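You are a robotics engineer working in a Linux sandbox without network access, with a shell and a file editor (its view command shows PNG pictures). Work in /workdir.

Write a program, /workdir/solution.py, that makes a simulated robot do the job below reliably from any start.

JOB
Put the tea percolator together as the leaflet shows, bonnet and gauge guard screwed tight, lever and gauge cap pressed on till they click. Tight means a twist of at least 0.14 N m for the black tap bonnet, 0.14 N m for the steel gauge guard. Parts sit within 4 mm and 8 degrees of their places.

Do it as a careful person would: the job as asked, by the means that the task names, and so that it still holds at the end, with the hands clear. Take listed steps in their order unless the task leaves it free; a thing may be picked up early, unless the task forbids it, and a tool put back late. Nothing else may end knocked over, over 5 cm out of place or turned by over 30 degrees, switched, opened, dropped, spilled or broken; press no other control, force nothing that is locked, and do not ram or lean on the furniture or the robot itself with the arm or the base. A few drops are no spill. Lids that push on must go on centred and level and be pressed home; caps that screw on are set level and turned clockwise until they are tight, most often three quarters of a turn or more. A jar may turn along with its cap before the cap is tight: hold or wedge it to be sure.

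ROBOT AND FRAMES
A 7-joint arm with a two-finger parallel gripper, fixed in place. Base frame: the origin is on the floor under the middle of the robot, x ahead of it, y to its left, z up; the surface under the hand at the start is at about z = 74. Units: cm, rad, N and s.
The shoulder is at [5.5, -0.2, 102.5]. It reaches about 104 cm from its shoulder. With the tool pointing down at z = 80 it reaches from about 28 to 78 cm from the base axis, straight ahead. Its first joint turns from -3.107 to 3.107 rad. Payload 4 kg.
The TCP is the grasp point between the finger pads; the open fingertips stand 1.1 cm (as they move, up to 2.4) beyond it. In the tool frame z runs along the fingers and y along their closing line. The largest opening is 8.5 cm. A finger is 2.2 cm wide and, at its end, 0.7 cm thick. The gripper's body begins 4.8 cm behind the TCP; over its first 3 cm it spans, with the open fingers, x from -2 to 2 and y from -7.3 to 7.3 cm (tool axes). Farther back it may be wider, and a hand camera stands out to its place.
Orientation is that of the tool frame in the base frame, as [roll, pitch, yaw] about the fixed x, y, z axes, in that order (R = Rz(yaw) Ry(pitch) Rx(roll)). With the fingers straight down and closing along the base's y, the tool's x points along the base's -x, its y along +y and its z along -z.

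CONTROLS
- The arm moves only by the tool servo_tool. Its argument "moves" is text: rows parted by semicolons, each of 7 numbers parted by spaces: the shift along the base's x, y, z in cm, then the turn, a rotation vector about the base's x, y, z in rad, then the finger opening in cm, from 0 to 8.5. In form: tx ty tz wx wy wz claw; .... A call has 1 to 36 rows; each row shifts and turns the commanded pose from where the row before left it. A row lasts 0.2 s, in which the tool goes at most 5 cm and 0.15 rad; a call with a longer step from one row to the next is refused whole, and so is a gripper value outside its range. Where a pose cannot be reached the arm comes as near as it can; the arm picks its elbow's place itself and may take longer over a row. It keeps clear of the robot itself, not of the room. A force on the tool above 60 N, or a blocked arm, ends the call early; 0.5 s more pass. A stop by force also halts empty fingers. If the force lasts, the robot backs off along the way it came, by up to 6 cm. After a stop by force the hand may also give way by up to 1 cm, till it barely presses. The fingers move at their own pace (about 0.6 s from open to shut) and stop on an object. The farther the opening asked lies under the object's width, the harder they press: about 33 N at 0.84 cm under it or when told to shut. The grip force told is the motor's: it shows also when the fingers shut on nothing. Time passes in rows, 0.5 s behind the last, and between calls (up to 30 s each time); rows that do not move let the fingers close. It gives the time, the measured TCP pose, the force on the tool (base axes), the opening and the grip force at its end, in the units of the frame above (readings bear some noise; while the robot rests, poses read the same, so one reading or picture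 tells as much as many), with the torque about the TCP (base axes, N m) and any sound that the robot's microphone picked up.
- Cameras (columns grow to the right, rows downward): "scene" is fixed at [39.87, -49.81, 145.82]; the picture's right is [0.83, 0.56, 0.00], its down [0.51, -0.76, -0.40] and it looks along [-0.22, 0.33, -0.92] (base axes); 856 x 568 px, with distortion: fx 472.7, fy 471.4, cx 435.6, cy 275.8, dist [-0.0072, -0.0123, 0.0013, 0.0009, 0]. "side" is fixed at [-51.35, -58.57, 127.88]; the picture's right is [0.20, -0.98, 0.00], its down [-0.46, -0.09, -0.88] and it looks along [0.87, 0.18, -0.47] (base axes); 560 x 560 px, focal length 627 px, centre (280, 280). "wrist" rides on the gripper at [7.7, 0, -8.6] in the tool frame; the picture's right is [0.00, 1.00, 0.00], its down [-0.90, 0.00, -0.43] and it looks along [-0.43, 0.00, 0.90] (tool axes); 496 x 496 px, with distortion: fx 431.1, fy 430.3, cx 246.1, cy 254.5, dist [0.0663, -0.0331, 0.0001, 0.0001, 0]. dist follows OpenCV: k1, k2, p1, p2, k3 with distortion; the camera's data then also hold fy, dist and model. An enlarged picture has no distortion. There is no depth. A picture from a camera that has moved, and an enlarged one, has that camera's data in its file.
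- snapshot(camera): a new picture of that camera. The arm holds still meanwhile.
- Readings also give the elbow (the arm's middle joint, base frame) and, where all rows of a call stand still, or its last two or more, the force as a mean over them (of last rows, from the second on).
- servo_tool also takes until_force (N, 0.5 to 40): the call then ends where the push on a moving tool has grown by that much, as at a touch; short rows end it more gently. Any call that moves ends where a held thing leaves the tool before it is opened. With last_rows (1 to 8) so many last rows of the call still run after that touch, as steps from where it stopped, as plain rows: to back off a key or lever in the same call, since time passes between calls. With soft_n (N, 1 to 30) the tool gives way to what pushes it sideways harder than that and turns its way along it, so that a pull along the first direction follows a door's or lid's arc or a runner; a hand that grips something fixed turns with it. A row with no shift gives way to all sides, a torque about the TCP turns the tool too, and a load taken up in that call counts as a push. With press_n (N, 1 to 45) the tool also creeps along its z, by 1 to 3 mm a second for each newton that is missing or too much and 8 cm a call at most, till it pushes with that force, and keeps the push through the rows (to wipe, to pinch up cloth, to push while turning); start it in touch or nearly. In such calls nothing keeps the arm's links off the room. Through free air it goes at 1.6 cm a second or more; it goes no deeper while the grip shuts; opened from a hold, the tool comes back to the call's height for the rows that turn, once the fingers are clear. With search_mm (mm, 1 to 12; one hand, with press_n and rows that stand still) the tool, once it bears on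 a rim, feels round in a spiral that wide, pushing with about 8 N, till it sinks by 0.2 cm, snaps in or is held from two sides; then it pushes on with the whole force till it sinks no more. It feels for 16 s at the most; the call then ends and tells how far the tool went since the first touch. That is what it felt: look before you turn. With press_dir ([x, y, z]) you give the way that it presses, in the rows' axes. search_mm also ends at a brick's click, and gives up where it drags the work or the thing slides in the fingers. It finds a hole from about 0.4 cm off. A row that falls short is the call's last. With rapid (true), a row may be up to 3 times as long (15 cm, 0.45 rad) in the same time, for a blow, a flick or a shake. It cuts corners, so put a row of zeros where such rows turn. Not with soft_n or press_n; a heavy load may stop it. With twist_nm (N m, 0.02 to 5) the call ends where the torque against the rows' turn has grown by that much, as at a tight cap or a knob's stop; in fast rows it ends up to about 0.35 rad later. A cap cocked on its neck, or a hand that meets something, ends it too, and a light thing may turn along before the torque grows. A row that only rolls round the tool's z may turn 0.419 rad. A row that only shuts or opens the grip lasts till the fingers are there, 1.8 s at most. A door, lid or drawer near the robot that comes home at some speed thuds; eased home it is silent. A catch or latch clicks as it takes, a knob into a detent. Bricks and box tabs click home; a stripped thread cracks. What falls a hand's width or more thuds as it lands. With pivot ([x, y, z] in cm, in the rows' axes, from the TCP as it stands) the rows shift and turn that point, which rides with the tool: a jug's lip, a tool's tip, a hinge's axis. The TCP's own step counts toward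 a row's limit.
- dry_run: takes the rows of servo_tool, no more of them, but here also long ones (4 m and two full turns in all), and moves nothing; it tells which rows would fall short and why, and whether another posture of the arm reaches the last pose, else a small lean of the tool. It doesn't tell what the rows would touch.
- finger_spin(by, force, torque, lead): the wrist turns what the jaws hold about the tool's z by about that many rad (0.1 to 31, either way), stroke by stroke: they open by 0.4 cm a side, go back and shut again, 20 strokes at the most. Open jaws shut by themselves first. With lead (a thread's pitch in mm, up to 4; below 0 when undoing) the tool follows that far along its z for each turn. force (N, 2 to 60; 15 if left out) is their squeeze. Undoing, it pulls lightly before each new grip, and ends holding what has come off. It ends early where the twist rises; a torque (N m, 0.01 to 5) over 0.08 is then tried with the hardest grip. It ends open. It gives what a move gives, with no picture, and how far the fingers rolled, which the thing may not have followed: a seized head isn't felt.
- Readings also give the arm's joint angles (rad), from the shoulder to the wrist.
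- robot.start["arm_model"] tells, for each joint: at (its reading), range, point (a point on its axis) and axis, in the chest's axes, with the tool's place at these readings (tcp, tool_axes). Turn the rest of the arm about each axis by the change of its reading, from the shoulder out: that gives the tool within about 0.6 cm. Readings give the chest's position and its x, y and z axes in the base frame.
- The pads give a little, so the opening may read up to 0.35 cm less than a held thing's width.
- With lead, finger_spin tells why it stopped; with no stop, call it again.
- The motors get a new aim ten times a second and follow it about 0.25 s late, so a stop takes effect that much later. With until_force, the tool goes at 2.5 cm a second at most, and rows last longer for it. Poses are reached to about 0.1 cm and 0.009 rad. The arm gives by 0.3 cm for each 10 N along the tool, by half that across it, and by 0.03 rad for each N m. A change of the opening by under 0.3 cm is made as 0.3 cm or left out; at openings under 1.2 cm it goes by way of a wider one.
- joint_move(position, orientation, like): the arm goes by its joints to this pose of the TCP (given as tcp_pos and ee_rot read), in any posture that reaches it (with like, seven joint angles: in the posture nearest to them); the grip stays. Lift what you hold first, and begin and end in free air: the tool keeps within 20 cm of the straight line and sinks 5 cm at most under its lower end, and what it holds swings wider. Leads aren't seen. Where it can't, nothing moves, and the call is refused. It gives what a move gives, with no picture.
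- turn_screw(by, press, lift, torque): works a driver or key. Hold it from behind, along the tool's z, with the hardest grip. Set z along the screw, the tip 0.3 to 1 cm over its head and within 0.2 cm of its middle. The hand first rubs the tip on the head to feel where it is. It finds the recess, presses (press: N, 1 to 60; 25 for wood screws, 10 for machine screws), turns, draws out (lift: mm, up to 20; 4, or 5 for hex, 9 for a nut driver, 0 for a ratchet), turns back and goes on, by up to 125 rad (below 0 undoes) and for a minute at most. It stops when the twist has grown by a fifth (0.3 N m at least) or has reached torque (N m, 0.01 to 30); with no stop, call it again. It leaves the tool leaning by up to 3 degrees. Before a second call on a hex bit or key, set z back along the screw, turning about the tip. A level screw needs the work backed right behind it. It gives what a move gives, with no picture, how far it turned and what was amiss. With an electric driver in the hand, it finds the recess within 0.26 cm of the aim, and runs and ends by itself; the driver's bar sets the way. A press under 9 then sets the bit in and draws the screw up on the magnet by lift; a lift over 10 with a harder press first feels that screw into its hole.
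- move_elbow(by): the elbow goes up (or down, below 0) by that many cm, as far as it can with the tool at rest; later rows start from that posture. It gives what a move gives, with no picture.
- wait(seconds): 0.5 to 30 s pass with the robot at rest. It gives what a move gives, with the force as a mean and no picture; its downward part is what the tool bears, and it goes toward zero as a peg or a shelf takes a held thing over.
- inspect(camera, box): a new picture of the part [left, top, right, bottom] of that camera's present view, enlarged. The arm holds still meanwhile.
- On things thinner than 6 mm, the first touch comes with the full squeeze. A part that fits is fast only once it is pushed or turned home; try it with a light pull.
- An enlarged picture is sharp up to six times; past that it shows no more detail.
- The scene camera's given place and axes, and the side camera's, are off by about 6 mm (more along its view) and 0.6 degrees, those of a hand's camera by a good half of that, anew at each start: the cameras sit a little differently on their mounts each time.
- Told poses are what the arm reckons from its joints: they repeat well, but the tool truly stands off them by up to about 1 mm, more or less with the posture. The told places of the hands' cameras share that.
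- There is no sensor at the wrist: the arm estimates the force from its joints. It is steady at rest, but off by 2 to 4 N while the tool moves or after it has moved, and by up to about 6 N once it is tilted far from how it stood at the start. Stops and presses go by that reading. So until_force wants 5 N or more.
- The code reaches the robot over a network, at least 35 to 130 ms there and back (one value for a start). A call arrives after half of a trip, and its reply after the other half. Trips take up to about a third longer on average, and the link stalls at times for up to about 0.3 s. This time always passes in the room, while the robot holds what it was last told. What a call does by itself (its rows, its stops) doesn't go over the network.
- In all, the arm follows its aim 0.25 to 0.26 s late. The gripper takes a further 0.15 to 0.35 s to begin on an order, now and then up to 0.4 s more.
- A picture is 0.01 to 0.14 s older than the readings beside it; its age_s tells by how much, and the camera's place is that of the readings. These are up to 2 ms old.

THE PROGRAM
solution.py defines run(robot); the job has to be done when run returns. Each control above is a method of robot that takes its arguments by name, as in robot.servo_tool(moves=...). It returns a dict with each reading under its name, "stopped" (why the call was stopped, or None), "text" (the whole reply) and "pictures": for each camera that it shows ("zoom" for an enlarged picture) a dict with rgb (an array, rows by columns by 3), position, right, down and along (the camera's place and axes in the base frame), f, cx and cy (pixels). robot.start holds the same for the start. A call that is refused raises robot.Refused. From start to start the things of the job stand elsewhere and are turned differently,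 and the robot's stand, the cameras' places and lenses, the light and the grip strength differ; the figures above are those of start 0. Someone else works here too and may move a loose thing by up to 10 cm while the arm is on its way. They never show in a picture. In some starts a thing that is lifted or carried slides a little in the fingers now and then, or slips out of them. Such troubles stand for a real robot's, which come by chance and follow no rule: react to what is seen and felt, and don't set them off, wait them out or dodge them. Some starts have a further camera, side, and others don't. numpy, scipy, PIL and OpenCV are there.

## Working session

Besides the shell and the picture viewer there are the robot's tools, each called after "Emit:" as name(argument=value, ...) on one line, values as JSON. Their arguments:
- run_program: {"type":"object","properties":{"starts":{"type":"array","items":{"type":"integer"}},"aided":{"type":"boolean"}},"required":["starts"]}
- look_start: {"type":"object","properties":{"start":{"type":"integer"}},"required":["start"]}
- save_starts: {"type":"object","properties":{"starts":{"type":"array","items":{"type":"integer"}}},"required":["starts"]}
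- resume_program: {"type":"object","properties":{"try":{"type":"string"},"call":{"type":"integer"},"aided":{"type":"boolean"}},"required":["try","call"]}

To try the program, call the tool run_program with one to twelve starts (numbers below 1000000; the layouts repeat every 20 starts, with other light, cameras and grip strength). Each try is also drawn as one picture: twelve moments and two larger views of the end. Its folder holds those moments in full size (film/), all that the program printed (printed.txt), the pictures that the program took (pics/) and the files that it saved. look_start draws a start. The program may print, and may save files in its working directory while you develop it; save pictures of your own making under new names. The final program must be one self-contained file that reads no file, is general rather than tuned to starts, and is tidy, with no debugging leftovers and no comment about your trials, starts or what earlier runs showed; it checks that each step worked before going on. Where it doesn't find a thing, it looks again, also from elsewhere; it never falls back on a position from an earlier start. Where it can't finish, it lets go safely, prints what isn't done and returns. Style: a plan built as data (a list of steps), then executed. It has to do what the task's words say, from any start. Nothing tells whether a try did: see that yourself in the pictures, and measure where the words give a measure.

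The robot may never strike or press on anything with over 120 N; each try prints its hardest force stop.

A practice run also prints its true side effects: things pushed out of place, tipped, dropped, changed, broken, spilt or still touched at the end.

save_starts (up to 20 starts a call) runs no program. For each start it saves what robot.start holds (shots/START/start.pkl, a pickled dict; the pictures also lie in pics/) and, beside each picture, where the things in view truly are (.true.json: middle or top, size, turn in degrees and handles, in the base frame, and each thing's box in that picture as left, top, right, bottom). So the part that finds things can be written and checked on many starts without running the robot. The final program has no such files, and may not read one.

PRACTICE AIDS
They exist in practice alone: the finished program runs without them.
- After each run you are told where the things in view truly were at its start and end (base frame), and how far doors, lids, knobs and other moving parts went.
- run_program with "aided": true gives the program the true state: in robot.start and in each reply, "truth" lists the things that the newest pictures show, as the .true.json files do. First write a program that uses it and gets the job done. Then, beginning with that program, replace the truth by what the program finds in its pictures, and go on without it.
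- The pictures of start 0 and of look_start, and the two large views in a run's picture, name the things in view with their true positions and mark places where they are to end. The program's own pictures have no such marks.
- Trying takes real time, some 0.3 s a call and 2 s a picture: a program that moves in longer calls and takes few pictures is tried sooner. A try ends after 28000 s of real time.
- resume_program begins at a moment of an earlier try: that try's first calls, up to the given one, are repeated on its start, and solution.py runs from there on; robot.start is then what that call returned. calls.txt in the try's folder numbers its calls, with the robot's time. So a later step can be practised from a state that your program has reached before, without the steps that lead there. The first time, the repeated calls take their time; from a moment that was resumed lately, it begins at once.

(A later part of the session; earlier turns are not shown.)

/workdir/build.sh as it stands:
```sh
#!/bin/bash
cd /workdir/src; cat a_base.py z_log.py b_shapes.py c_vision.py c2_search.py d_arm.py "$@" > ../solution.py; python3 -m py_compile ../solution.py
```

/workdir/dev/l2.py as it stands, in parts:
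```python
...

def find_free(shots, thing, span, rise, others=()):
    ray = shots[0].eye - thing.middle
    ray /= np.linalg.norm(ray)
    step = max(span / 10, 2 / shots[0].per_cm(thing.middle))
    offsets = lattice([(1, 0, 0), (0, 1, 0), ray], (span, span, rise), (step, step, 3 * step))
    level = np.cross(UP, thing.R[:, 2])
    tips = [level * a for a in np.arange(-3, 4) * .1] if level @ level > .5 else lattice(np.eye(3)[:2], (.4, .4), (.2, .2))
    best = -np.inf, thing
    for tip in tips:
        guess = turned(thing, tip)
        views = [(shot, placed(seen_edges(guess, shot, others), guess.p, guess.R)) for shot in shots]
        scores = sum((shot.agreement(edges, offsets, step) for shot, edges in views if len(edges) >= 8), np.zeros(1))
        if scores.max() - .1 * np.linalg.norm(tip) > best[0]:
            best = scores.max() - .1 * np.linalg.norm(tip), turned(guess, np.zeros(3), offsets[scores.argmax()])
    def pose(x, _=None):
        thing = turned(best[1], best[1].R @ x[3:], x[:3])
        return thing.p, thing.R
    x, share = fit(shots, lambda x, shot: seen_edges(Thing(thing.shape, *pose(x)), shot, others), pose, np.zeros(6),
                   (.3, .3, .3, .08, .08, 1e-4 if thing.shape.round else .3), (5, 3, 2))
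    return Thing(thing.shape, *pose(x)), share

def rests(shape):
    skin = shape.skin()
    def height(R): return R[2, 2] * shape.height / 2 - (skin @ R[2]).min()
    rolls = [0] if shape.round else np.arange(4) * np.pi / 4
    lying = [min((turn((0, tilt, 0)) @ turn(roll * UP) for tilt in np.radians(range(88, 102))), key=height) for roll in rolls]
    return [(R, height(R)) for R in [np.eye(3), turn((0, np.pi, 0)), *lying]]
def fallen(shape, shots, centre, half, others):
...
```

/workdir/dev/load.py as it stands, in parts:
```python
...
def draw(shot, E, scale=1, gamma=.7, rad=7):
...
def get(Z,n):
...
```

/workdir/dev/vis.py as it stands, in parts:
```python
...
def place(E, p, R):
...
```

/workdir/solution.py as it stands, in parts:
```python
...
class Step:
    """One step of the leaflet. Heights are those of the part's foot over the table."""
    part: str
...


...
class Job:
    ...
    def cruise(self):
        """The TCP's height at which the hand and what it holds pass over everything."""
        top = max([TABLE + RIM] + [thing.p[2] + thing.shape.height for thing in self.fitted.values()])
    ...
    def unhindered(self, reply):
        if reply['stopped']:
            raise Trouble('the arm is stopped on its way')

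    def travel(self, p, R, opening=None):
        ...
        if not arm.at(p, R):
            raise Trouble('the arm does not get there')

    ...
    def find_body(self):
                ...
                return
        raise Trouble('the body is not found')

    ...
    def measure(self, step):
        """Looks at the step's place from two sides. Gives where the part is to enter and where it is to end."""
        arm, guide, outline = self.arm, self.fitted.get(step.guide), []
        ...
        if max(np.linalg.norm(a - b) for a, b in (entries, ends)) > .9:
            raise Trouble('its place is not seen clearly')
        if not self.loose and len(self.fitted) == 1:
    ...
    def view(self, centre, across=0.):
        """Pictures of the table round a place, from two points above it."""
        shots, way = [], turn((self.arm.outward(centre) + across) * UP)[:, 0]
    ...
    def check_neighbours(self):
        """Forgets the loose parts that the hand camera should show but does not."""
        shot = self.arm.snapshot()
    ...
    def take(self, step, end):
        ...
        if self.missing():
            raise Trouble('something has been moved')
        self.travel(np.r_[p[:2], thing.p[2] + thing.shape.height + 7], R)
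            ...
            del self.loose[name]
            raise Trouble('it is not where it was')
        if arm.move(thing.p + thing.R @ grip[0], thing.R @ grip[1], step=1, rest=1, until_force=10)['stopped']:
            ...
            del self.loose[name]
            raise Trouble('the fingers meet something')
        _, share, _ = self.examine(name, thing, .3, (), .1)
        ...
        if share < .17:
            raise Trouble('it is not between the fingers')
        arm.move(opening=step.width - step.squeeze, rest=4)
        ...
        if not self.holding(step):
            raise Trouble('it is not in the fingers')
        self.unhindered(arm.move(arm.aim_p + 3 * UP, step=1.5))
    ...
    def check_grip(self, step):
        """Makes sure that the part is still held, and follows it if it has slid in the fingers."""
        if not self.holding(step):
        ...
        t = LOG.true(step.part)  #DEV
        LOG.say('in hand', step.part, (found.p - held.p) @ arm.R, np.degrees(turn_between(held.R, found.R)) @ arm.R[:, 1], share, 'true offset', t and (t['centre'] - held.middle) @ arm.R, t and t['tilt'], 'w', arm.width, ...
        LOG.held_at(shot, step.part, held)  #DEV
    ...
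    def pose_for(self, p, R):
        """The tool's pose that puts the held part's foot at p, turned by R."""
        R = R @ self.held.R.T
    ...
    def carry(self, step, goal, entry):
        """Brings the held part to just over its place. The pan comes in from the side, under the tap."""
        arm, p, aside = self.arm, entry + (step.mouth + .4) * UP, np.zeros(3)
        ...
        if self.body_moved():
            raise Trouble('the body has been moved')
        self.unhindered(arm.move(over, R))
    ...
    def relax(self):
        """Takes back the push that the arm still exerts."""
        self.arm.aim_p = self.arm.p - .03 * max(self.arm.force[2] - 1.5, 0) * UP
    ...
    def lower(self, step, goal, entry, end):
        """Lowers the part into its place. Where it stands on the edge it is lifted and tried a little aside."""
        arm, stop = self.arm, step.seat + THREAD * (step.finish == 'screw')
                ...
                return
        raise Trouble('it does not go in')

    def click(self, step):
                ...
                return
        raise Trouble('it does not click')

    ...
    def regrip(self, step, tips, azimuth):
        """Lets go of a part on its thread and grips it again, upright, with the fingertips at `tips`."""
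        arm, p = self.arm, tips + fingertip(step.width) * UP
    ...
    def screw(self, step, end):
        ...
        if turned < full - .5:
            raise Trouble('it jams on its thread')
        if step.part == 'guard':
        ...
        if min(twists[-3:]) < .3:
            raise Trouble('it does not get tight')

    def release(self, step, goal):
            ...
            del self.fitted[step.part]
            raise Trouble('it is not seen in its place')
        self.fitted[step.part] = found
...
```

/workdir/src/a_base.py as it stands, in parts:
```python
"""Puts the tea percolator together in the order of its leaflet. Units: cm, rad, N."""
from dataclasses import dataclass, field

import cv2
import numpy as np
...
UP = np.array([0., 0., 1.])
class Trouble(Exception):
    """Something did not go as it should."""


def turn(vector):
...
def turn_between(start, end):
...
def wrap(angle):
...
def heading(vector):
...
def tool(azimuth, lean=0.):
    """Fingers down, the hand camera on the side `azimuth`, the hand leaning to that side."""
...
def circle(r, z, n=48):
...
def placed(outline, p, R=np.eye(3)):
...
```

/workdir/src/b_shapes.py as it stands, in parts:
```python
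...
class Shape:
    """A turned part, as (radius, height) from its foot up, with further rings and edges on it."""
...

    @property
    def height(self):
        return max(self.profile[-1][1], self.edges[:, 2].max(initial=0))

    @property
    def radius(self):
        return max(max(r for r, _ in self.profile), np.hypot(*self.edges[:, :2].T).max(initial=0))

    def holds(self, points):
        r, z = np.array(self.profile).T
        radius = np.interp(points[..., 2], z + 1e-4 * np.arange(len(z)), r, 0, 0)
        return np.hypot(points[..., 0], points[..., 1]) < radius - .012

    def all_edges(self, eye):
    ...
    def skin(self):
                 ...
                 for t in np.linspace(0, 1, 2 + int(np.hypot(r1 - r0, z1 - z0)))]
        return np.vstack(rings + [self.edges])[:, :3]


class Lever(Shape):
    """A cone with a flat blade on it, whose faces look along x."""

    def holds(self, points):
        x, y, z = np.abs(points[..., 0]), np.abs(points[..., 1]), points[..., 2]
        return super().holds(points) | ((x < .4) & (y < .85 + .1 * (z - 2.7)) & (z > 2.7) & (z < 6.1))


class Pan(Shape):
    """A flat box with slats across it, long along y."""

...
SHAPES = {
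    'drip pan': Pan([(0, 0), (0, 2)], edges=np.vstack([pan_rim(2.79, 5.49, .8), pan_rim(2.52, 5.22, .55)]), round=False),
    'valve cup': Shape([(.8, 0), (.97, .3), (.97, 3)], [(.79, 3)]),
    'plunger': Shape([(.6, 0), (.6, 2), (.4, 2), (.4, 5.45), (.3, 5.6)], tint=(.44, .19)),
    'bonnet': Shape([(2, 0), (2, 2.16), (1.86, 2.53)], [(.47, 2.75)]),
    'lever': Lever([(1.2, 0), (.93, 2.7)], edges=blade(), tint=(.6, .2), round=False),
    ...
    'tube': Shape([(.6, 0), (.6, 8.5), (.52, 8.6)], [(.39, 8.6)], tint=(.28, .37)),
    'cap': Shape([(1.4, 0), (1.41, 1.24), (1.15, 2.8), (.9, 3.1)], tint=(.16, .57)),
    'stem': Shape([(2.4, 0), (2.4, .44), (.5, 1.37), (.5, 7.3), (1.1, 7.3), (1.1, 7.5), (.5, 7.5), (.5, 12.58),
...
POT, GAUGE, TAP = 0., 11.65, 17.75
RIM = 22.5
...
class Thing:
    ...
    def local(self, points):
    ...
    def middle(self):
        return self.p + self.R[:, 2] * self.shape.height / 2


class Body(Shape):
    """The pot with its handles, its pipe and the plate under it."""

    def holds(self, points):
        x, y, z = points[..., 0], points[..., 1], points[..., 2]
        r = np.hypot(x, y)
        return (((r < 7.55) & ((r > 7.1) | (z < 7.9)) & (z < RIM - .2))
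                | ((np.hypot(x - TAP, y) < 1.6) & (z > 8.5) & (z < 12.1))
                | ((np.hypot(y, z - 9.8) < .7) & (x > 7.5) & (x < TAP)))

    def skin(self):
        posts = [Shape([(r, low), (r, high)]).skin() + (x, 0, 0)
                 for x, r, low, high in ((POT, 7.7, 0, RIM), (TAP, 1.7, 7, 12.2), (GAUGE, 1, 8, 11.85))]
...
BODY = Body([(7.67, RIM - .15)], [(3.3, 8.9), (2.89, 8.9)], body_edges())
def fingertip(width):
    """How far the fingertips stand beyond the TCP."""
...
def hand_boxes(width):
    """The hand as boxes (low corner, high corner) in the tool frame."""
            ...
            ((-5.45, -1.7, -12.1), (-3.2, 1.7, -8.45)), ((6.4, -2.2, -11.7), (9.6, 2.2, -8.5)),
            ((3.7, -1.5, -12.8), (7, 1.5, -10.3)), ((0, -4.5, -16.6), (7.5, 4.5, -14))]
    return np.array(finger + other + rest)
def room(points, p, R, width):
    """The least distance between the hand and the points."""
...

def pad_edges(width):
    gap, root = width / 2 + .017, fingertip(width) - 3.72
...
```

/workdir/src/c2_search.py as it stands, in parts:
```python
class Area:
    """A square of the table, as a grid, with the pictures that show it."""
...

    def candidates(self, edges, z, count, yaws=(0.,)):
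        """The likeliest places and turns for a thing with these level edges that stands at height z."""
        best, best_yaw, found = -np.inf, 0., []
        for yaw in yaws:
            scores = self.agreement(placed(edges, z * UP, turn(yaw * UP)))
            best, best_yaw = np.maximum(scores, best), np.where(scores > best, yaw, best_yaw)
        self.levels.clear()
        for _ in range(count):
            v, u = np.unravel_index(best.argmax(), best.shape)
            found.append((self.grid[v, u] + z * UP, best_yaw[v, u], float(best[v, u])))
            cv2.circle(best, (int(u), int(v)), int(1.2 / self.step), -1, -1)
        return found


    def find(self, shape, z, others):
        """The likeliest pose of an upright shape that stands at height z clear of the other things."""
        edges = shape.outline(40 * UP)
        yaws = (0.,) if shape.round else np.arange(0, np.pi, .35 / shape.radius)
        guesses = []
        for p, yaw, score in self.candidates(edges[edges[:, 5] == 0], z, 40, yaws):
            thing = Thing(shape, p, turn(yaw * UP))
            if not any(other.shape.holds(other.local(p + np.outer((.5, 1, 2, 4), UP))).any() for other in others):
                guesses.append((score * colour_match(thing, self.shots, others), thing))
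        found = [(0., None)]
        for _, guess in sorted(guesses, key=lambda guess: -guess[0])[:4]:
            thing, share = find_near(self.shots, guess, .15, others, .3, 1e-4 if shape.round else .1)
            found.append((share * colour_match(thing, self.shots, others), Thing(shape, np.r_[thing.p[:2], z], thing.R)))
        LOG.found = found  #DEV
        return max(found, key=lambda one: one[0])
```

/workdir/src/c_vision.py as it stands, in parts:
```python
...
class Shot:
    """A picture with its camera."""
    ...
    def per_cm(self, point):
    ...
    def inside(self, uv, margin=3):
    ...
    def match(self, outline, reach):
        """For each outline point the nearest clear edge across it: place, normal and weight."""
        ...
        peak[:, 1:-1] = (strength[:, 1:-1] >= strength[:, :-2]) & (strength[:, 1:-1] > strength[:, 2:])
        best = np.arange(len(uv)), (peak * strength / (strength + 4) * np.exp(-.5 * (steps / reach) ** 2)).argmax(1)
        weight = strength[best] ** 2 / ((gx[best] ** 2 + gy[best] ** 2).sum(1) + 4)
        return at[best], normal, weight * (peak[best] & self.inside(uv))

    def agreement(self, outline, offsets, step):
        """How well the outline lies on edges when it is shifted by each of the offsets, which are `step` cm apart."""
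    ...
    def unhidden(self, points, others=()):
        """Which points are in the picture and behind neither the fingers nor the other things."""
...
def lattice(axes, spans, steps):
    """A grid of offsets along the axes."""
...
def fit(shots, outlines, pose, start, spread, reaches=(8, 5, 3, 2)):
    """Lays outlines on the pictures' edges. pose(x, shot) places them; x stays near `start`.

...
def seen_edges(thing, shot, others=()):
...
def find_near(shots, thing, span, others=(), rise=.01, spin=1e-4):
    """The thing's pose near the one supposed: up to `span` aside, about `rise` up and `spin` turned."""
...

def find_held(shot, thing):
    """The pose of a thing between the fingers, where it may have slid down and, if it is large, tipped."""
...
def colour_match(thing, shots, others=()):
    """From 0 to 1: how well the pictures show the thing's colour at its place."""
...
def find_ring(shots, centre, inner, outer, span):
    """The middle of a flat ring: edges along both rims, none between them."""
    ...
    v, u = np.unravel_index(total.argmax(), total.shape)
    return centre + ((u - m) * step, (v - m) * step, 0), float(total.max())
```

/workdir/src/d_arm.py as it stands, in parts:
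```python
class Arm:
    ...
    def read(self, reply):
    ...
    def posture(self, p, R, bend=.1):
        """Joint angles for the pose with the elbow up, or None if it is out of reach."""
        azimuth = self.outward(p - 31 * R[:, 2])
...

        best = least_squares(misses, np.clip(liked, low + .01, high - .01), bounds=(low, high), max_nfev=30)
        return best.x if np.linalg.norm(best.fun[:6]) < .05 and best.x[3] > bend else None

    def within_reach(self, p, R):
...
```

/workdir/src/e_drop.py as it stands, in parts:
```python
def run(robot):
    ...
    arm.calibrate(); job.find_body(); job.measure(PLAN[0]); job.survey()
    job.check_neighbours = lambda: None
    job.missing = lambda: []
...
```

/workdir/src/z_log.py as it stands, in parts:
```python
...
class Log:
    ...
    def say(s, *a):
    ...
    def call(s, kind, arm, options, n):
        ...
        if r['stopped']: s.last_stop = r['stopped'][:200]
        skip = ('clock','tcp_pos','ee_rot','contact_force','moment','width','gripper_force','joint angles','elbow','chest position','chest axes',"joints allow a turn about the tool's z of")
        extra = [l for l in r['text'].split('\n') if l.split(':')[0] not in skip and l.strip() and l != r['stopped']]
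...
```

View /workdir/pics/m.png

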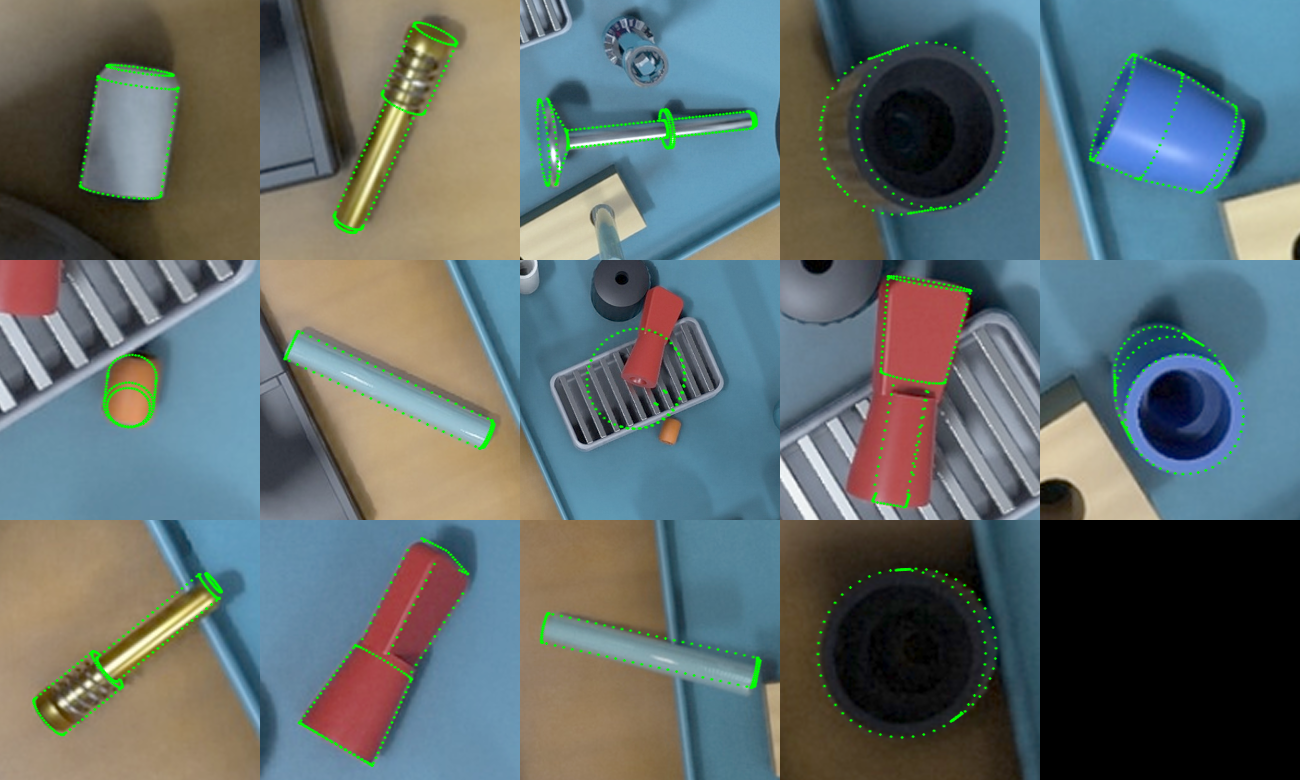

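```bash
cd /workdir; python3 - <<'E'
import re,glob,numpy as np
f2=lambda s:np.array(list(map(float,s.split())))[:2]
for f in sorted(glob.glob('runs/02[67]_start*/log.txt')):
    B={};S=[]
    for l in open(f):
        m=re.match(r'bias (.*?) \[.*mean \[(.*?)\] \[(.*?)\]',l)
        if m: B[m[1]]=(f2(m[2]),f2(m[3]))
        m=re.match(r'site tap .*\] (\S+)$',l)
        if m: S.append(m[1])
    r=B['valve cup'][1]
    print(f[9:16],'pan',np.round(B['drip pan'][1]-r,2),'cup seen',np.round(B['plunger'][0]-r,2),'bonnet end',np.round(B['bonnet'][1]-r,2),'entry',np.round(B['bonnet'][0]-r,2),'lever',np.round(B['lever'][0]-r,2),*S[-4:])
E
```

```text
start30 pan [-0.01  0.  ] cup seen [ 0.04 -0.05] bonnet end [-0.01 -0.02] entry [ 0.04 -0.1 ] lever [0.14 0.09] 0.522 0.281 0.117 0.009
start31 pan [ 0.   -0.01] cup seen [-0.02 -0.04] bonnet end [-0.02  0.  ] entry [ 0.05 -0.03] lever [0.06 0.01] 0.483 0.253 0.162 -0.09
start32 pan [0.01 0.03] cup seen [-0.01 -0.06] bonnet end [ 0.   -0.04] entry [ 0.02 -0.1 ] lever [-0.05  0.05] 0.387 0.215 0.085 -0.028
start33 pan [ 0.   -0.01] cup seen [ 0.03 -0.09] bonnet end [-0.03 -0.01] entry [ 0.1  -0.07] lever [-0.02 -0.07] 0.384 0.238 0.072 0.072
start34 pan [0.   0.04] cup seen [0.03 0.08] bonnet end [0.   0.03] entry [0.12 0.07] lever [0.06 0.21] 0.441 0.243 0.066 -0.023
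start35 pan [0. 0.] cup seen [-0.04  0.04] bonnet end [0. 0.] entry [-0.03  0.03] lever [-0.05  0.04] 0.442 0.217 0.052 0.062
start37 pan [0.07 0.01] cup seen [-0.06  0.02] bonnet end [ 0.04 -0.06] entry [-0.07 -0.05] lever [-0.06  0.08] 0.477 0.222 0.14 -0.006
start38 pan [-0.03 -0.06] cup seen [ 0.06 -0.01] bonnet end [-0.06 -0.04] entry [ 0.11 -0.04] lever [-0.02  0.07] 0.454 0.27 0.058 0.054
start40 pan [0.03 0.  ] cup seen [-0.01 -0.03] bonnet end [ 0.03 -0.01] entry [ 0.03 -0.04] lever [0.05 0.01] 0.463 0.231 0.052 0.002
start41 pan [-0.02  0.01] cup seen [0.01 0.  ] bonnet end [-0.04 -0.03] entry [0.04 0.07] lever [-0.08  0.06] 0.406 0.215 0.151 -0.025
start42 pan [0.   0.03] cup seen [ 0.02 -0.08] bonnet end [-0.01 -0.02] entry [-0.05 -0.05] lever [-0.06  0.  ] 0.5 0.191 0.059 0.013
start43 pan [ 0.02 -0.02] cup seen [ 0.1  -0.04] bonnet end [0. 0.] entry [0.11 0.  ] lever [ 0.06 -0.  ] 0.407 0.251 0.096 0.033
start44 pan [0.   0.01] cup seen [ 0.02 -0.02] bonnet end [ 0.02 -0.02] entry [0.07 0.05] lever [0.12 0.12] 0.479 0.229 0.094 0.043
start45 pan [0.02 0.  ] cup seen [0.01 0.04] bonnet end [0.   0.01] entry [-0.04  0.05] lever [-0.12  0.15] 0.475 0.253 0.083 -0.038
start46 pan [0.03 0.03] cup seen [ 0.02 -0.03] bonnet end [0.01 0.01] entry [-0.01  0.03] lever [-0.04  0.11] 0.371 0.281 0.125 -0.024
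start47 pan [0.03 0.03] cup seen [ 0.03 -0.02] bonnet end [-0.01 -0.02] entry [ 0.02 -0.14] lever [ 0.01 -0.07] 0.391 0.218 0.056 0.048
start48 pan [ 0.01 -0.03] cup seen [ 0.01 -0.08] bonnet end [0.01 0.01] entry [ 0.05 -0.04] lever [ 0.07 -0.  ] 0.429 0.261 0.124 0.071
start49 pan [0.01 0.02] cup seen [-0.02 -0.07] bonnet end [ 0.01 -0.01] entry [ 0.04 -0.16] lever [0.12 0.09] 0.359 0.225 0.069 0.044
```

```bash
cd /workdir/src; cp f_job.py ../dev/f_job_v3.py; python3 - <<'E'
s=open('b_shapes.py').read()
s=s.replace('''    def holds(self, points):
        r, z = np.array(self.profile).T
        radius = np.interp(points[..., 2], z + 1e-4 * np.arange(len(z)), r, 0, 0)
        return np.hypot(points[..., 0], points[..., 1]) < radius - .012
''','''    @property
    def reach(self):
        return np.hypot(self.radius, self.height / 2)

    def radius_at(self, height):
        r, z = np.array(self.profile).T
        return np.interp(height, z + 1e-4 * np.arange(len(z)), r, 0, 0)

    def holds(self, points):
        return np.hypot(points[..., 0], points[..., 1]) < self.radius_at(points[..., 2]) - .012
''',1)
s=s.replace('''        return np.vstack(rings + [self.edges])[:, :3]

''','''        return np.vstack(rings + [self.edges])[:, :3]

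    def rests(self):
        """The turns in which it may come to rest, each with the height of its middle."""
        def height(R):
            return R[2, 2] * self.height / 2 - (self.skin() @ R[2]).min()

        lying = [min((turn((0, tilt, 0)) @ turn(roll * UP) for tilt in np.radians(range(88, 102))), key=height)
                 for roll in np.arange(1 if self.round else 4) * np.pi / 4]
        turns = [np.eye(3)] if self.radius > 4 else [np.eye(3), turn((0, np.pi, 0)), *lying]
        return [(R, height(R)) for R in turns]

''',1)
s=s.replace('''        return self.p + self.R[:, 2] * self.shape.height / 2
''','''        return self.p + self.R[:, 2] * self.shape.height / 2

    @property
    def tilt(self):
        return np.arccos(np.clip(self.R[2, 2], -1, 1))

    def moved(self, shift=0., spin=(0, 0, 0)):
        """The thing shifted, and turned about its middle."""
        R = turn(spin) @ self.R
        return Thing(self.shape, self.middle + shift - R[:, 2] * self.shape.height / 2, R)

    def tipped_to(self, tilt):
        level = np.cross(UP, self.R[:, 2])
        return self.moved(spin=level / (np.linalg.norm(level) + 1e-9) * (tilt - self.tilt))
''',1)
s=s.replace("'bonnet': Shape([(2, 0), (2, 2.16), (1.86, 2.53)], [(.47, 2.75)]),","'bonnet': Shape([(2, 0), (2, 2.16), (1.86, 2.53)], [(.47, 2.75), (1.66, 0)]),")
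s=s.replace("'cap': Shape([(1.4, 0), (1.41, 1.24), (1.15, 2.8), (.9, 3.1)], tint=(.16, .57)),","'cap': Shape([(1.4, 0), (1.41, 1.24), (1.15, 2.8), (.9, 3.1)], [(1.07, 0)], tint=(.16, .57)),")
s=s.replace('''((3.7, -1.5, -12.8), (7, 1.5, -10.3)), ((0, -4.5, -16.6), (7.5, 4.5, -14))]''','''((3.7, -1.5, -12.8), (7, 1.5, -10.3)), ((0, -4.5, -16.6), (7.5, 4.5, -14)),
            ((-5.5, -5.5, -38), (5.5, 5.5, -24))]''')
s=s.replace('''def pad_edges(''','''def hand_depths(R, width):
    """How far below the TCP each of the hand's boxes reaches."""
    return -(hand_boxes(width) * R[2]).min(1).sum(1)


def pad_edges(''',1)
open('b_shapes.py','w').write(s)

s=open('c_vision.py').read()
s=s.replace('''def find_held(''','''def find_free(shots, thing, span, rise, others=()):
    """Like find_near, for a thing that the first shot shows about there, at any height and tilt near those supposed."""
    ray, level = shots[0].eye - thing.middle, np.cross(UP, thing.R[:, 2])
    step = max(span / 7, 2 / shots[0].per_cm(thing.middle))
    offsets = lattice([(1, 0, 0), (0, 1, 0), ray / np.linalg.norm(ray)], (span, span, rise), (step, step, 3 * step))
    tips = lattice([level], [.3], [.1]) if level @ level > .5 else lattice(np.eye(3)[:2], (.4, .4), (.2, .2))
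    guesses = []
    for tip in tips:
        guess, scores = thing.moved(spin=tip), np.zeros(len(offsets))
        for shot in shots:
            edges = seen_edges(guess, shot, others)
            if len(edges) >= 8:
                scores += shot.agreement(placed(edges, guess.p, guess.R), offsets, step)
        guesses.append((scores.max() - .1 * np.linalg.norm(tip), guess.moved(offsets[scores.argmax()])))
    guess = best(guesses)[1]

    def pose(x, _=None):
        moved = guess.moved(x[:3], guess.R @ x[3:])
        return moved.p, moved.R

    x, share = fit(shots, lambda x, shot: seen_edges(Thing(thing.shape, *pose(x)), shot, others), pose, np.zeros(6),
                   (.3, .3, .3, .08, .08, 1e-4 if thing.shape.round else .3), (5, 3, 2))
    return Thing(thing.shape, *pose(x)), share


def find_held(''',1)
open('c_vision.py','w').write(s)

s=open('a_base.py').read()
s=s.replace('''    """Something did not go as it should."""
''','''    """Something did not go as it should; the step may be tried again."""


class Stuck(Exception):
    """A step cannot be finished."""


def ranked(scored):
    return sorted(scored, key=lambda item: -item[0])


def best(scored):
    return ranked(scored)[0]
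''')
open('a_base.py','w').write(s)

s=open('c_vision.py').read()
s=s.replace('''        best = np.arange(len(uv)), (peak * strength / (strength + 4) * np.exp(-.5 * (steps / reach) ** 2)).argmax(1)
        weight = strength[best] ** 2 / ((gx[best] ** 2 + gy[best] ** 2).sum(1) + 4)
        return at[best], normal, weight * (peak[best] & self.inside(uv))
''','''        pick = np.arange(len(uv)), (peak * strength / (strength + 4) * np.exp(-.5 * (steps / reach) ** 2)).argmax(1)
        weight = strength[pick] ** 2 / ((gx[pick] ** 2 + gy[pick] ** 2).sum(1) + 4)
        return at[pick], normal, weight * (peak[pick] & self.inside(uv))
''')
open('c_vision.py','w').write(s)

s=open('c2_search.py').read()
a=s.index('    def candidates')
s=s[:a]+'''    def candidates(self, edges, z, count, yaws=(0.,)):
        """The likeliest places and turns for a thing with these level edges that stands at height z."""
        peaks, peak_yaws, found = -np.inf, 0., []
        for yaw in yaws:
            scores = self.agreement(placed(edges, z * UP, turn(yaw * UP)))
            peaks, peak_yaws = np.maximum(scores, peaks), np.where(scores > peaks, yaw, peak_yaws)
        self.levels.clear()
        for _ in range(count):
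            v, u = np.unravel_index(peaks.argmax(), peaks.shape)
            found.append((self.grid[v, u] + z * UP, peak_yaws[v, u], float(peaks[v, u])))
            cv2.circle(peaks, (int(u), int(v)), int(1.2 / self.step), -1, -1)
        return found

    def find(self, shape, z, others):
        """The likeliest pose, with its score, of an upright shape that stands at height z clear of the other things."""
        edges, guesses, found = shape.outline(40 * UP), [], [(0., None)]
        yaws = (0.,) if shape.round else np.arange(0, np.pi, .35 / shape.radius)
        for p, yaw, score in self.candidates(edges[edges[:, 5] == 0], z, 40, yaws):
            thing = Thing(shape, p, turn(yaw * UP))
            if not any(other.shape.holds(other.local(p + np.outer((.5, 1, 2, 4), UP))).any() for other in others):
                guesses.append((score * colour_match(thing, self.shots, others), thing))
        for _, guess in ranked(guesses)[:4]:
            thing, share = find_near(self.shots, guess, .15, others, .3, 1e-4 if shape.round else .1)
            found.append((share * colour_match(thing, self.shots, others), Thing(shape, np.r_[thing.p[:2], z], thing.R)))
        LOG.found = found  #DEV
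        return best(found)


def find_anyhow(shape, shots, centre, half, others):
    """Scored poses, the likeliest first, of a shape that rests in any way at about the centre's height."""
    guesses, found = [], []
    for shot in shots:
        area = Area([shot], centre, half, max(1.6 / shot.per_cm(centre), .04))
        for R, height in shape.rests():
            edges = placed(shape.outline(40 * R[2]), -R[:, 2] * shape.height / 2, R)
            edges = edges[np.abs(edges[:, 5]) < .5]
            edges[:, 2] = np.round(edges[:, 2] * 2) / 2
            yaws = (0.,) if shape.round and abs(R[2, 2]) > .5 else np.arange(0, 2 * np.pi, min(.3 / shape.reach, .2))
            for p, yaw, score in area.candidates(edges, centre[2] + height, int(half) + 1, yaws):
                thing = Thing(shape, p - R[:, 2] * shape.height / 2, R).moved(spin=yaw * UP)
                if score > .2:
                    guesses.append((score * colour_match(thing, [shot], others), shot, thing))
    for _, shot, guess in ranked(guesses)[:10]:
        ray, views = shot.eye - guess.middle, [shot] + [other for other in shots if other is not shot]
        thing, share = find_free(views, guess.moved(ray / ray[2] * .8), .4, 1.6, others)
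        found.append((share * colour_match(thing, shots, others), thing))
    return ranked(found)

'''
open('c2_search.py','w').write(s)
s=open('d_arm.py').read()
s=s.replace('''        best = least_squares(misses, np.clip(liked, low + .01, high - .01), bounds=(low, high), max_nfev=30)
        return best.x if np.linalg.norm(best.fun[:6]) < .05 and best.x[3] > bend else None
''','''        found = least_squares(misses, np.clip(liked, low + .01, high - .01), bounds=(low, high), max_nfev=30)
        return found.x if np.linalg.norm(found.fun[:6]) < .05 and found.x[3] > bend else None
''')
open('d_arm.py','w').write(s)
E
cat > f_job.py <<'E'

@dataclass
class Step:
    """One step of the leaflet. Heights are those of the part's foot over the table."""
    part: str
    socket: str             # the socket of the body that it goes into, if any
    guide: str              # the fitted part that it goes into or onto, if any
    mouth: float            # the height at which it meets its place
    seat: float             # the height at which it is home
    grip: float             # how far over its foot the fingertips are
    width: float            # its width there
    squeeze: float = .9     # how much narrower than that the fingers are told to shut
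    finish: str = 'set'
    push: float = 0.


PLAN = [
    Step('drip pan', 'tap', '', 1.2, .8, .85, 5.6),
    Step('valve cup', 'tap', '', 12.2, 10.2, 2.2, 1.94, .5),
    Step('plunger', '', 'valve cup', 13.2, 11, 3.2, .8, .5),
    Step('bonnet', 'tap', 'plunger', 14.4, 11.2, .6, 4, finish='screw'),
    Step('lever', '', 'plunger', 16.6, 14, 3.2, .98, finish='click', push=24),
    Step('seal', 'gauge', '', 11.85, 11.2, .85, 1.2, .4),
    Step('guard', 'gauge', '', 12.8, 10.8, 8, 2.06, finish='screw'),
    Step('tube', '', 'guard', 19.8, 12.8, 7.3, 1.2, .4),
    Step('cap', '', 'guard', 21.4, 18.9, .3, 2.8, finish='click', push=16),
    Step('stem', 'well', '', 8.9, 8, 10.8, 1),
    Step('basket', '', 'stem', 20.8, 15.5, 2, 1.8),
    Step('cover', '', 'stem', 20.8, 18.9, .9, 2.16),
    Step('lid', '', 'body', 22.5, 21.7, 3, 3.15, push=8),
]
# The flat ring round each socket: its place along the pipe, its radii and its height.
SOCKETS = {'tap': (TAP, 1.19, 1.595, 12.2), 'gauge': (GAUGE, .775, 1., 11.85), 'well': (POT, 2.89, 3.3, 8.9)}
TABLE, TRAY = 74., .4
THREAD, TURNS, STROKE = .6, 3, 5.4      # a thread's depth and turns; how far the wrist turns at a time
TIGHT = .3                              # N m, with room for the noise of the arm's reading
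ATTEMPTS = 6
DOWN = [0, 0, -1]


@dataclass
class Grip:
    """A way to hold a part: the tool's pose in the part's frame, the width held, and how awkward it is."""
    p: np.ndarray
    R: np.ndarray
    width: float
    cost: float = 0.

    @property
    def opening(self):
        return min(self.width + 1.6, 8.5)

    def on(self, thing):
        return thing.p + thing.R @ self.p, thing.R @ self.R


def grips(step):
    """The ways to hold an upright part. The pan is held near an end, with the hand leaning clear of the tap."""
    tip, ways = fingertip(step.width), []
    if step.part == 'drip pan':
        for end, out, lean in product((1, -1), (3.6, 4., 4.4), np.radians([10, 14, 18, 24, 30])):
            p = 0, end * (out + tip * np.sin(lean)), step.grip + tip * np.cos(lean) + 1.1 * np.sin(lean)
            ways.append(Grip(np.array(p), tool(-end * np.pi / 2, -lean), step.width))
        return ways
    turns = range(0, 360, 15) if SHAPES[step.part].round else (90, 270)
    for azimuth, lean in product(np.radians(turns), np.radians([0, 10, -10, 17, -17, 24, -24, 32, -32])):
        R = tool(azimuth, lean)
        p = (step.grip + .7 * abs(np.sin(lean))) * UP - R @ (.4 * np.sign(lean), 0, tip)
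        ways.append(Grip(p, R, step.width, 1.2 * abs(lean)))
    return ways


def leaning_grips(thing, way, angle):
    """The ways to hold a fallen part that let it be turned by `angle`, its top rising from the side `way`."""
    shape, skin, ways = thing.shape, thing.skin(), []
    Q, heights = turn(turn(way * UP) @ (0, -angle, 0)), np.arange(.05, shape.height, .1)
    spine, radii = thing.p + np.outer(heights, thing.R[:, 2]), shape.radius_at(heights)
    for share, flip, along, past in product((.33, .42, .5, .58, .67), (0, 1), np.linspace(0, 1, 11), (-.4, -.1, .3, .8)):
        R = tool(way + flip * np.pi, (1 - 2 * flip) * share * angle)
        tips = thing.p + along * shape.height * thing.R[:, 2] + past * R[:, 2]
        x, _, z = ((spine - tips) @ R).T
        covered = radii[(np.abs(x) < 1.1) & (z < 0) & (z > -3.4)]
        width = 2 * covered.max(initial=0)
        contact = .1 * np.sum(covered > max(width / 2 - .17, 0))
        if contact < .7:
            continue
        p, opening = tips - fingertip(width) * R[:, 2], width + 1.6
        gaps = [(turned @ p)[2] - (skin @ turned[2]).min() - hand_depths(turned @ R, width) for turned in (np.eye(3), Q)]
        if all(gap.min() > .12 and gap[12:].min() > 2.2 for gap in gaps) and room(skin, p, R, opening) > .35:
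            cost = .8 * share - .5 * min(contact, 1.8) - .5 * min(np.min(gaps), .6)
            ways.append(Grip(thing.local(p), thing.R.T @ R, width, cost))
    return sorted(ways, key=lambda grip: grip.cost), Q


class Job:
    def __init__(self, robot):
        self.robot, self.arm = robot, Arm(robot)
        self.loose, self.fitted = {}, {}    # the things whose pose is known
        self.last = {}                      # where each part was last known to be
        self.bumps = []                     # points at which the fingers met something
        self.bench = []                     # free places on the tray
        self.held = self.grip = self.origin = None

    @property
    def body(self):
        return self.fitted['body']

    # Getting about

    def things(self, but=None):
        return [thing for name, thing in {**self.loose, **self.fitted}.items() if name != but]

    def obstacles(self, near, but=None):
        points = np.vstack([thing.skin() for thing in self.things(but)] + self.bumps)
        return points[np.linalg.norm((points - near)[:, :2], axis=1) < 16 + .8 * (points[:, 2] - TABLE)]

    def cruise(self):
        """The TCP's height at which the hand and what it holds pass over everything."""
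        top = max([TABLE + RIM] + [thing.p[2] + thing.shape.height for thing in self.things()])
        return top + 3.5 + max(2.4, np.linalg.norm(self.held.p) if self.held else 0)

    def go(self, p, R=None, **options):
        if self.arm.move(p, R, **options)['stopped']:
            raise Trouble('the arm is stopped on its way')

    def travel_over(self, p, R, opening=None):
        """Goes up, and round the base to a place over p."""
        arm, height = self.arm, self.cruise()
        if arm.p[2] < height - .5:
            self.go(arm.within_reach(np.r_[arm.p[:2], height], arm.R))
        arm.opening = arm.opening if opening is None else opening
        over = arm.within_reach(np.r_[p[:2], max(p[2], height)], R)
        if arm.swing(over, R)['stopped']:
            raise Trouble('the arm is stopped on its way')
        if not arm.at(over, R):
            LOG.say('JUMP', over, arm.p, arm.q)  #DEV
            self.go(arm.within_reach(np.r_[arm.p[:2], height + 8], arm.R))
            arm.jump(arm.within_reach(np.r_[p[:2], height + 8], R), R)

    def descend(self, p, R):
        if np.linalg.norm(self.arm.p - p) > .3:
            self.go(p, R)
        if not self.arm.at(p, R):
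            raise Trouble('the arm does not get there')

    def travel(self, p, R, opening=None):
        self.travel_over(p, R, opening)
        self.descend(p, R)

    def look_down(self, point, height):
        p, R = self.arm.overhead(np.r_[point[:2], TABLE + height])
        self.travel(self.arm.within_reach(p, R), R, 8.5)

    def look_at(self, point, azimuth):
        """Goes close over a point, with the camera on the side `azimuth`."""
        points, R = self.obstacles(point), tool(azimuth)
        p = self.arm.within_reach(point + 9 * UP, R)
        if np.linalg.norm(self.body.local(p)[:2]) < 7:
            p[2] = max(p[2], TABLE + RIM + 6)
        opening = 8.5 if room(points, p, R, 8.5) > 1.2 else 4
        while min(room(points, p + rise * UP, R, opening) for rise in (0, 3, 6)) < 1.2:
            p = p + .5 * UP
        self.travel(p, R, opening)

    # Finding the body and the places on it

    def find_body(self):
        rim = circle(7.6, RIM - .1, 240)
        scene = Shot(self.robot.snapshot(camera='scene')['pictures']['scene'])
        guesses = [self.body.p] if self.fitted else []
        guesses += [p for p, _, _ in Area([scene], (40, 0), 60, .2).candidates(rim, TABLE, 1)]
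        for guess in guesses + [turn(azimuth * UP) @ (50, 0, 0) for azimuth in (0, -.7, .7, -1.4, 1.4)]:
            for _ in range(2):
                self.look_down(guess * (1 - 7 / np.hypot(*guess[:2])), 46)
                shot = self.arm.snapshot()
                (p, _, score), = Area([shot], shot.eye, 22, .08).candidates(rim, TABLE, 1)
                moved, guess = np.linalg.norm((p - guess)[:2]), p
                if moved < 4 or score < .5:
                    break
            poses = [Thing(BODY, p, turn(yaw * UP)) for yaw in np.radians(np.arange(0, 360, 1.5))]
            shares = [shot.match(placed(BODY.edges, body.p, body.R), 2)[2].mean() for body in poses]
            body, share = find_near([shot], poses[np.argmax(shares)], .2, self.things('body'), spin=.03)
            LOG.say('body', score, max(shares), np.sort(shares)[-12], share, body.p, np.degrees(heading(body.R[:, 0])))  #DEV
            if score > .5 and share > .35:
                before = self.fitted.setdefault('body', body)
                for name, thing in self.fitted.items():
                    self.fitted[name] = Thing(thing.shape, body.p + body.R @ before.local(thing.p),
                                              body.R @ before.R.T @ thing.R)
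                return
        raise Trouble('the body is not found')

    def check_body(self):
        """Makes sure that the body still stands there, if the hand camera sees enough of it past the held part."""
        shot, others = self.arm.snapshot(), self.things('body') + [self.held_thing()]
        LOG.say('moved?', len(seen_edges(self.body, shot, others)), find_near([shot], self.body, .4, others)[1])  #DEV
        if len(seen_edges(self.body, shot, others)) > 90 and find_near([shot], self.body, .4, others)[1] < .45:
            raise Trouble('the body has been moved')

    def measure(self, step):
        """Looks at the step's place from two sides. Gives where the part is to enter and where it is to end."""
        arm, guide, outline, entries, ends = self.arm, self.fitted.get(step.guide), [], [], []
        if step.socket:
            along, inner, outer, height = SOCKETS[step.socket]
            ring = top = self.body.p + self.body.R @ (along, 0, height)
            outline += list(top + circle(outer, 0)[:, :3])
        if guide:
            top = guide.p + guide.shape.height * UP
            outline += [point for point in guide.skin() if point[2] > top[2] - 4]
        for side in (1, -1):
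            self.look_at(top, heading(side * self.body.R[:, 1]))
            shot = arm.zoom(outline, .9)
            if step.socket:
                ends.append(find_ring([shot], ring, inner, outer, .7))
            if guide:
                found, share = find_near([shot], guide, .6, self.things(step.guide))
                LOG.say('guide', step.guide, found.p, found.p - guide.p, share)  #DEV
                if share < .3:
                    raise Trouble(f'the {step.guide} is not seen in its place')
                entries.append(found.p)
        entries, ends = entries or ends, ends or entries
        LOG.say('bias', step.part, (ends[1] - ends[0]) / 2 @ arm.R, (entries[1] - entries[0]) / 2 @ arm.R, 'mean', np.mean(entries, 0), np.mean(ends, 0), 'true', LOG.site(self.body.local(ends[0])[0]))  #DEV
        if max(np.linalg.norm(a - b) for a, b in (entries, ends)) > (.5 if self.last else .9):
            raise Trouble('its place is not seen clearly')
        if not self.last:
            arm.swivel_camera(ends[1], (ends[0] - ends[1]) / 2)
        return [np.r_[np.mean(found, 0)[:2], TABLE] for found in (entries, ends)]

    # Finding the parts

    def missing(self):
        return [step.part for step in PLAN if step.part not in self.loose and step.part not in self.fitted]

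    def view(self, centre, across=0.):
        """Pictures of the table round a place, from two points above it."""
        shots, way = [], turn((self.arm.outward(centre) + across) * UP)[:, 0]
        for offset in (4, -7):
            self.look_down(centre + offset * way, 44)
            shots.append(self.arm.panorama())
        return shots

    def trays(self):
        return [self.body.p + self.body.R @ (4, y, 0) for y in (-28, 28)]

    def survey(self):
        """Finds the parts that stand upright on the trays beside the body."""
        for across in 0, np.pi / 2:
            areas = [Area(self.view(centre, across), centre, 25, .08) for centre in self.trays() if self.missing()]
            for name in sorted(self.missing(), key=lambda name: -SHAPES[name].radius - SHAPES[name].height / 4):
                score, thing = best(area.find(SHAPES[name], TABLE + TRAY, self.things()) for area in areas)
                LOG.say('found', name, score, thing and thing.p, LOG.error(name, thing))  #DEV
                if score > .42:
                    self.loose[name] = thing
        self.last = dict(self.loose, body=self.body)

    def scrutinise(self, name, guess, span):
        """Looks closely from three sides at where a part may be. Gives its pose, if it is there."""
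        shots, heights, half = [], guess.skin()[:, 2], guess.shape.reach + span
        for side in 0, 2.1, -2.1:
            self.look_at(np.r_[guess.middle[:2], heights.max()], self.arm.outward(guess.middle) + side)
            shots.append(self.arm.zoom(guess.middle, half))
        found = find_anyhow(guess.shape, shots, np.r_[guess.middle[:2], heights.min()], half, self.things())
        score, thing = best(found + [(0., None)])
        LOG.say('close', name, [(round(s, 2), round(np.degrees(t.tilt))) for s, t in found], thing and thing.middle, LOG.error(name, thing))  #DEV
        if thing: LOG.draw(shots, [placed(seen_edges(thing, s, self.things()), thing.p, thing.R) for s in shots], 'close')  #DEV
        if score < .45:
            return None
        plumb = np.pi * round(thing.tilt / np.pi)
        return thing.tipped_to(plumb) if abs(thing.tilt - plumb) * thing.shape.reach < .25 else thing

    def hunches(self, step):
        """Where a lost part may be: in the body if it was lost there, near where it last was, then anywhere."""
        shape, last = SHAPES[step.part], self.last.get(step.part)
        if last and self.body.local(last.middle)[2] > step.seat and abs(self.body.local(last.middle)[1]) < 4:
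            yield Thing(shape, np.r_[last.middle[:2], TABLE + step.seat]), 3
        near = [(last.middle, across) for across in (0, np.pi / 2)] if last else []
        around = [self.body.p + self.body.R @ (x, y, 0) for x, y in product((18, -14), (0, -24, 24))]
        for centre, across in near + [(centre, 0) for centre in self.trays() + around]:
            floor = np.r_[centre[:2], TABLE + TRAY]
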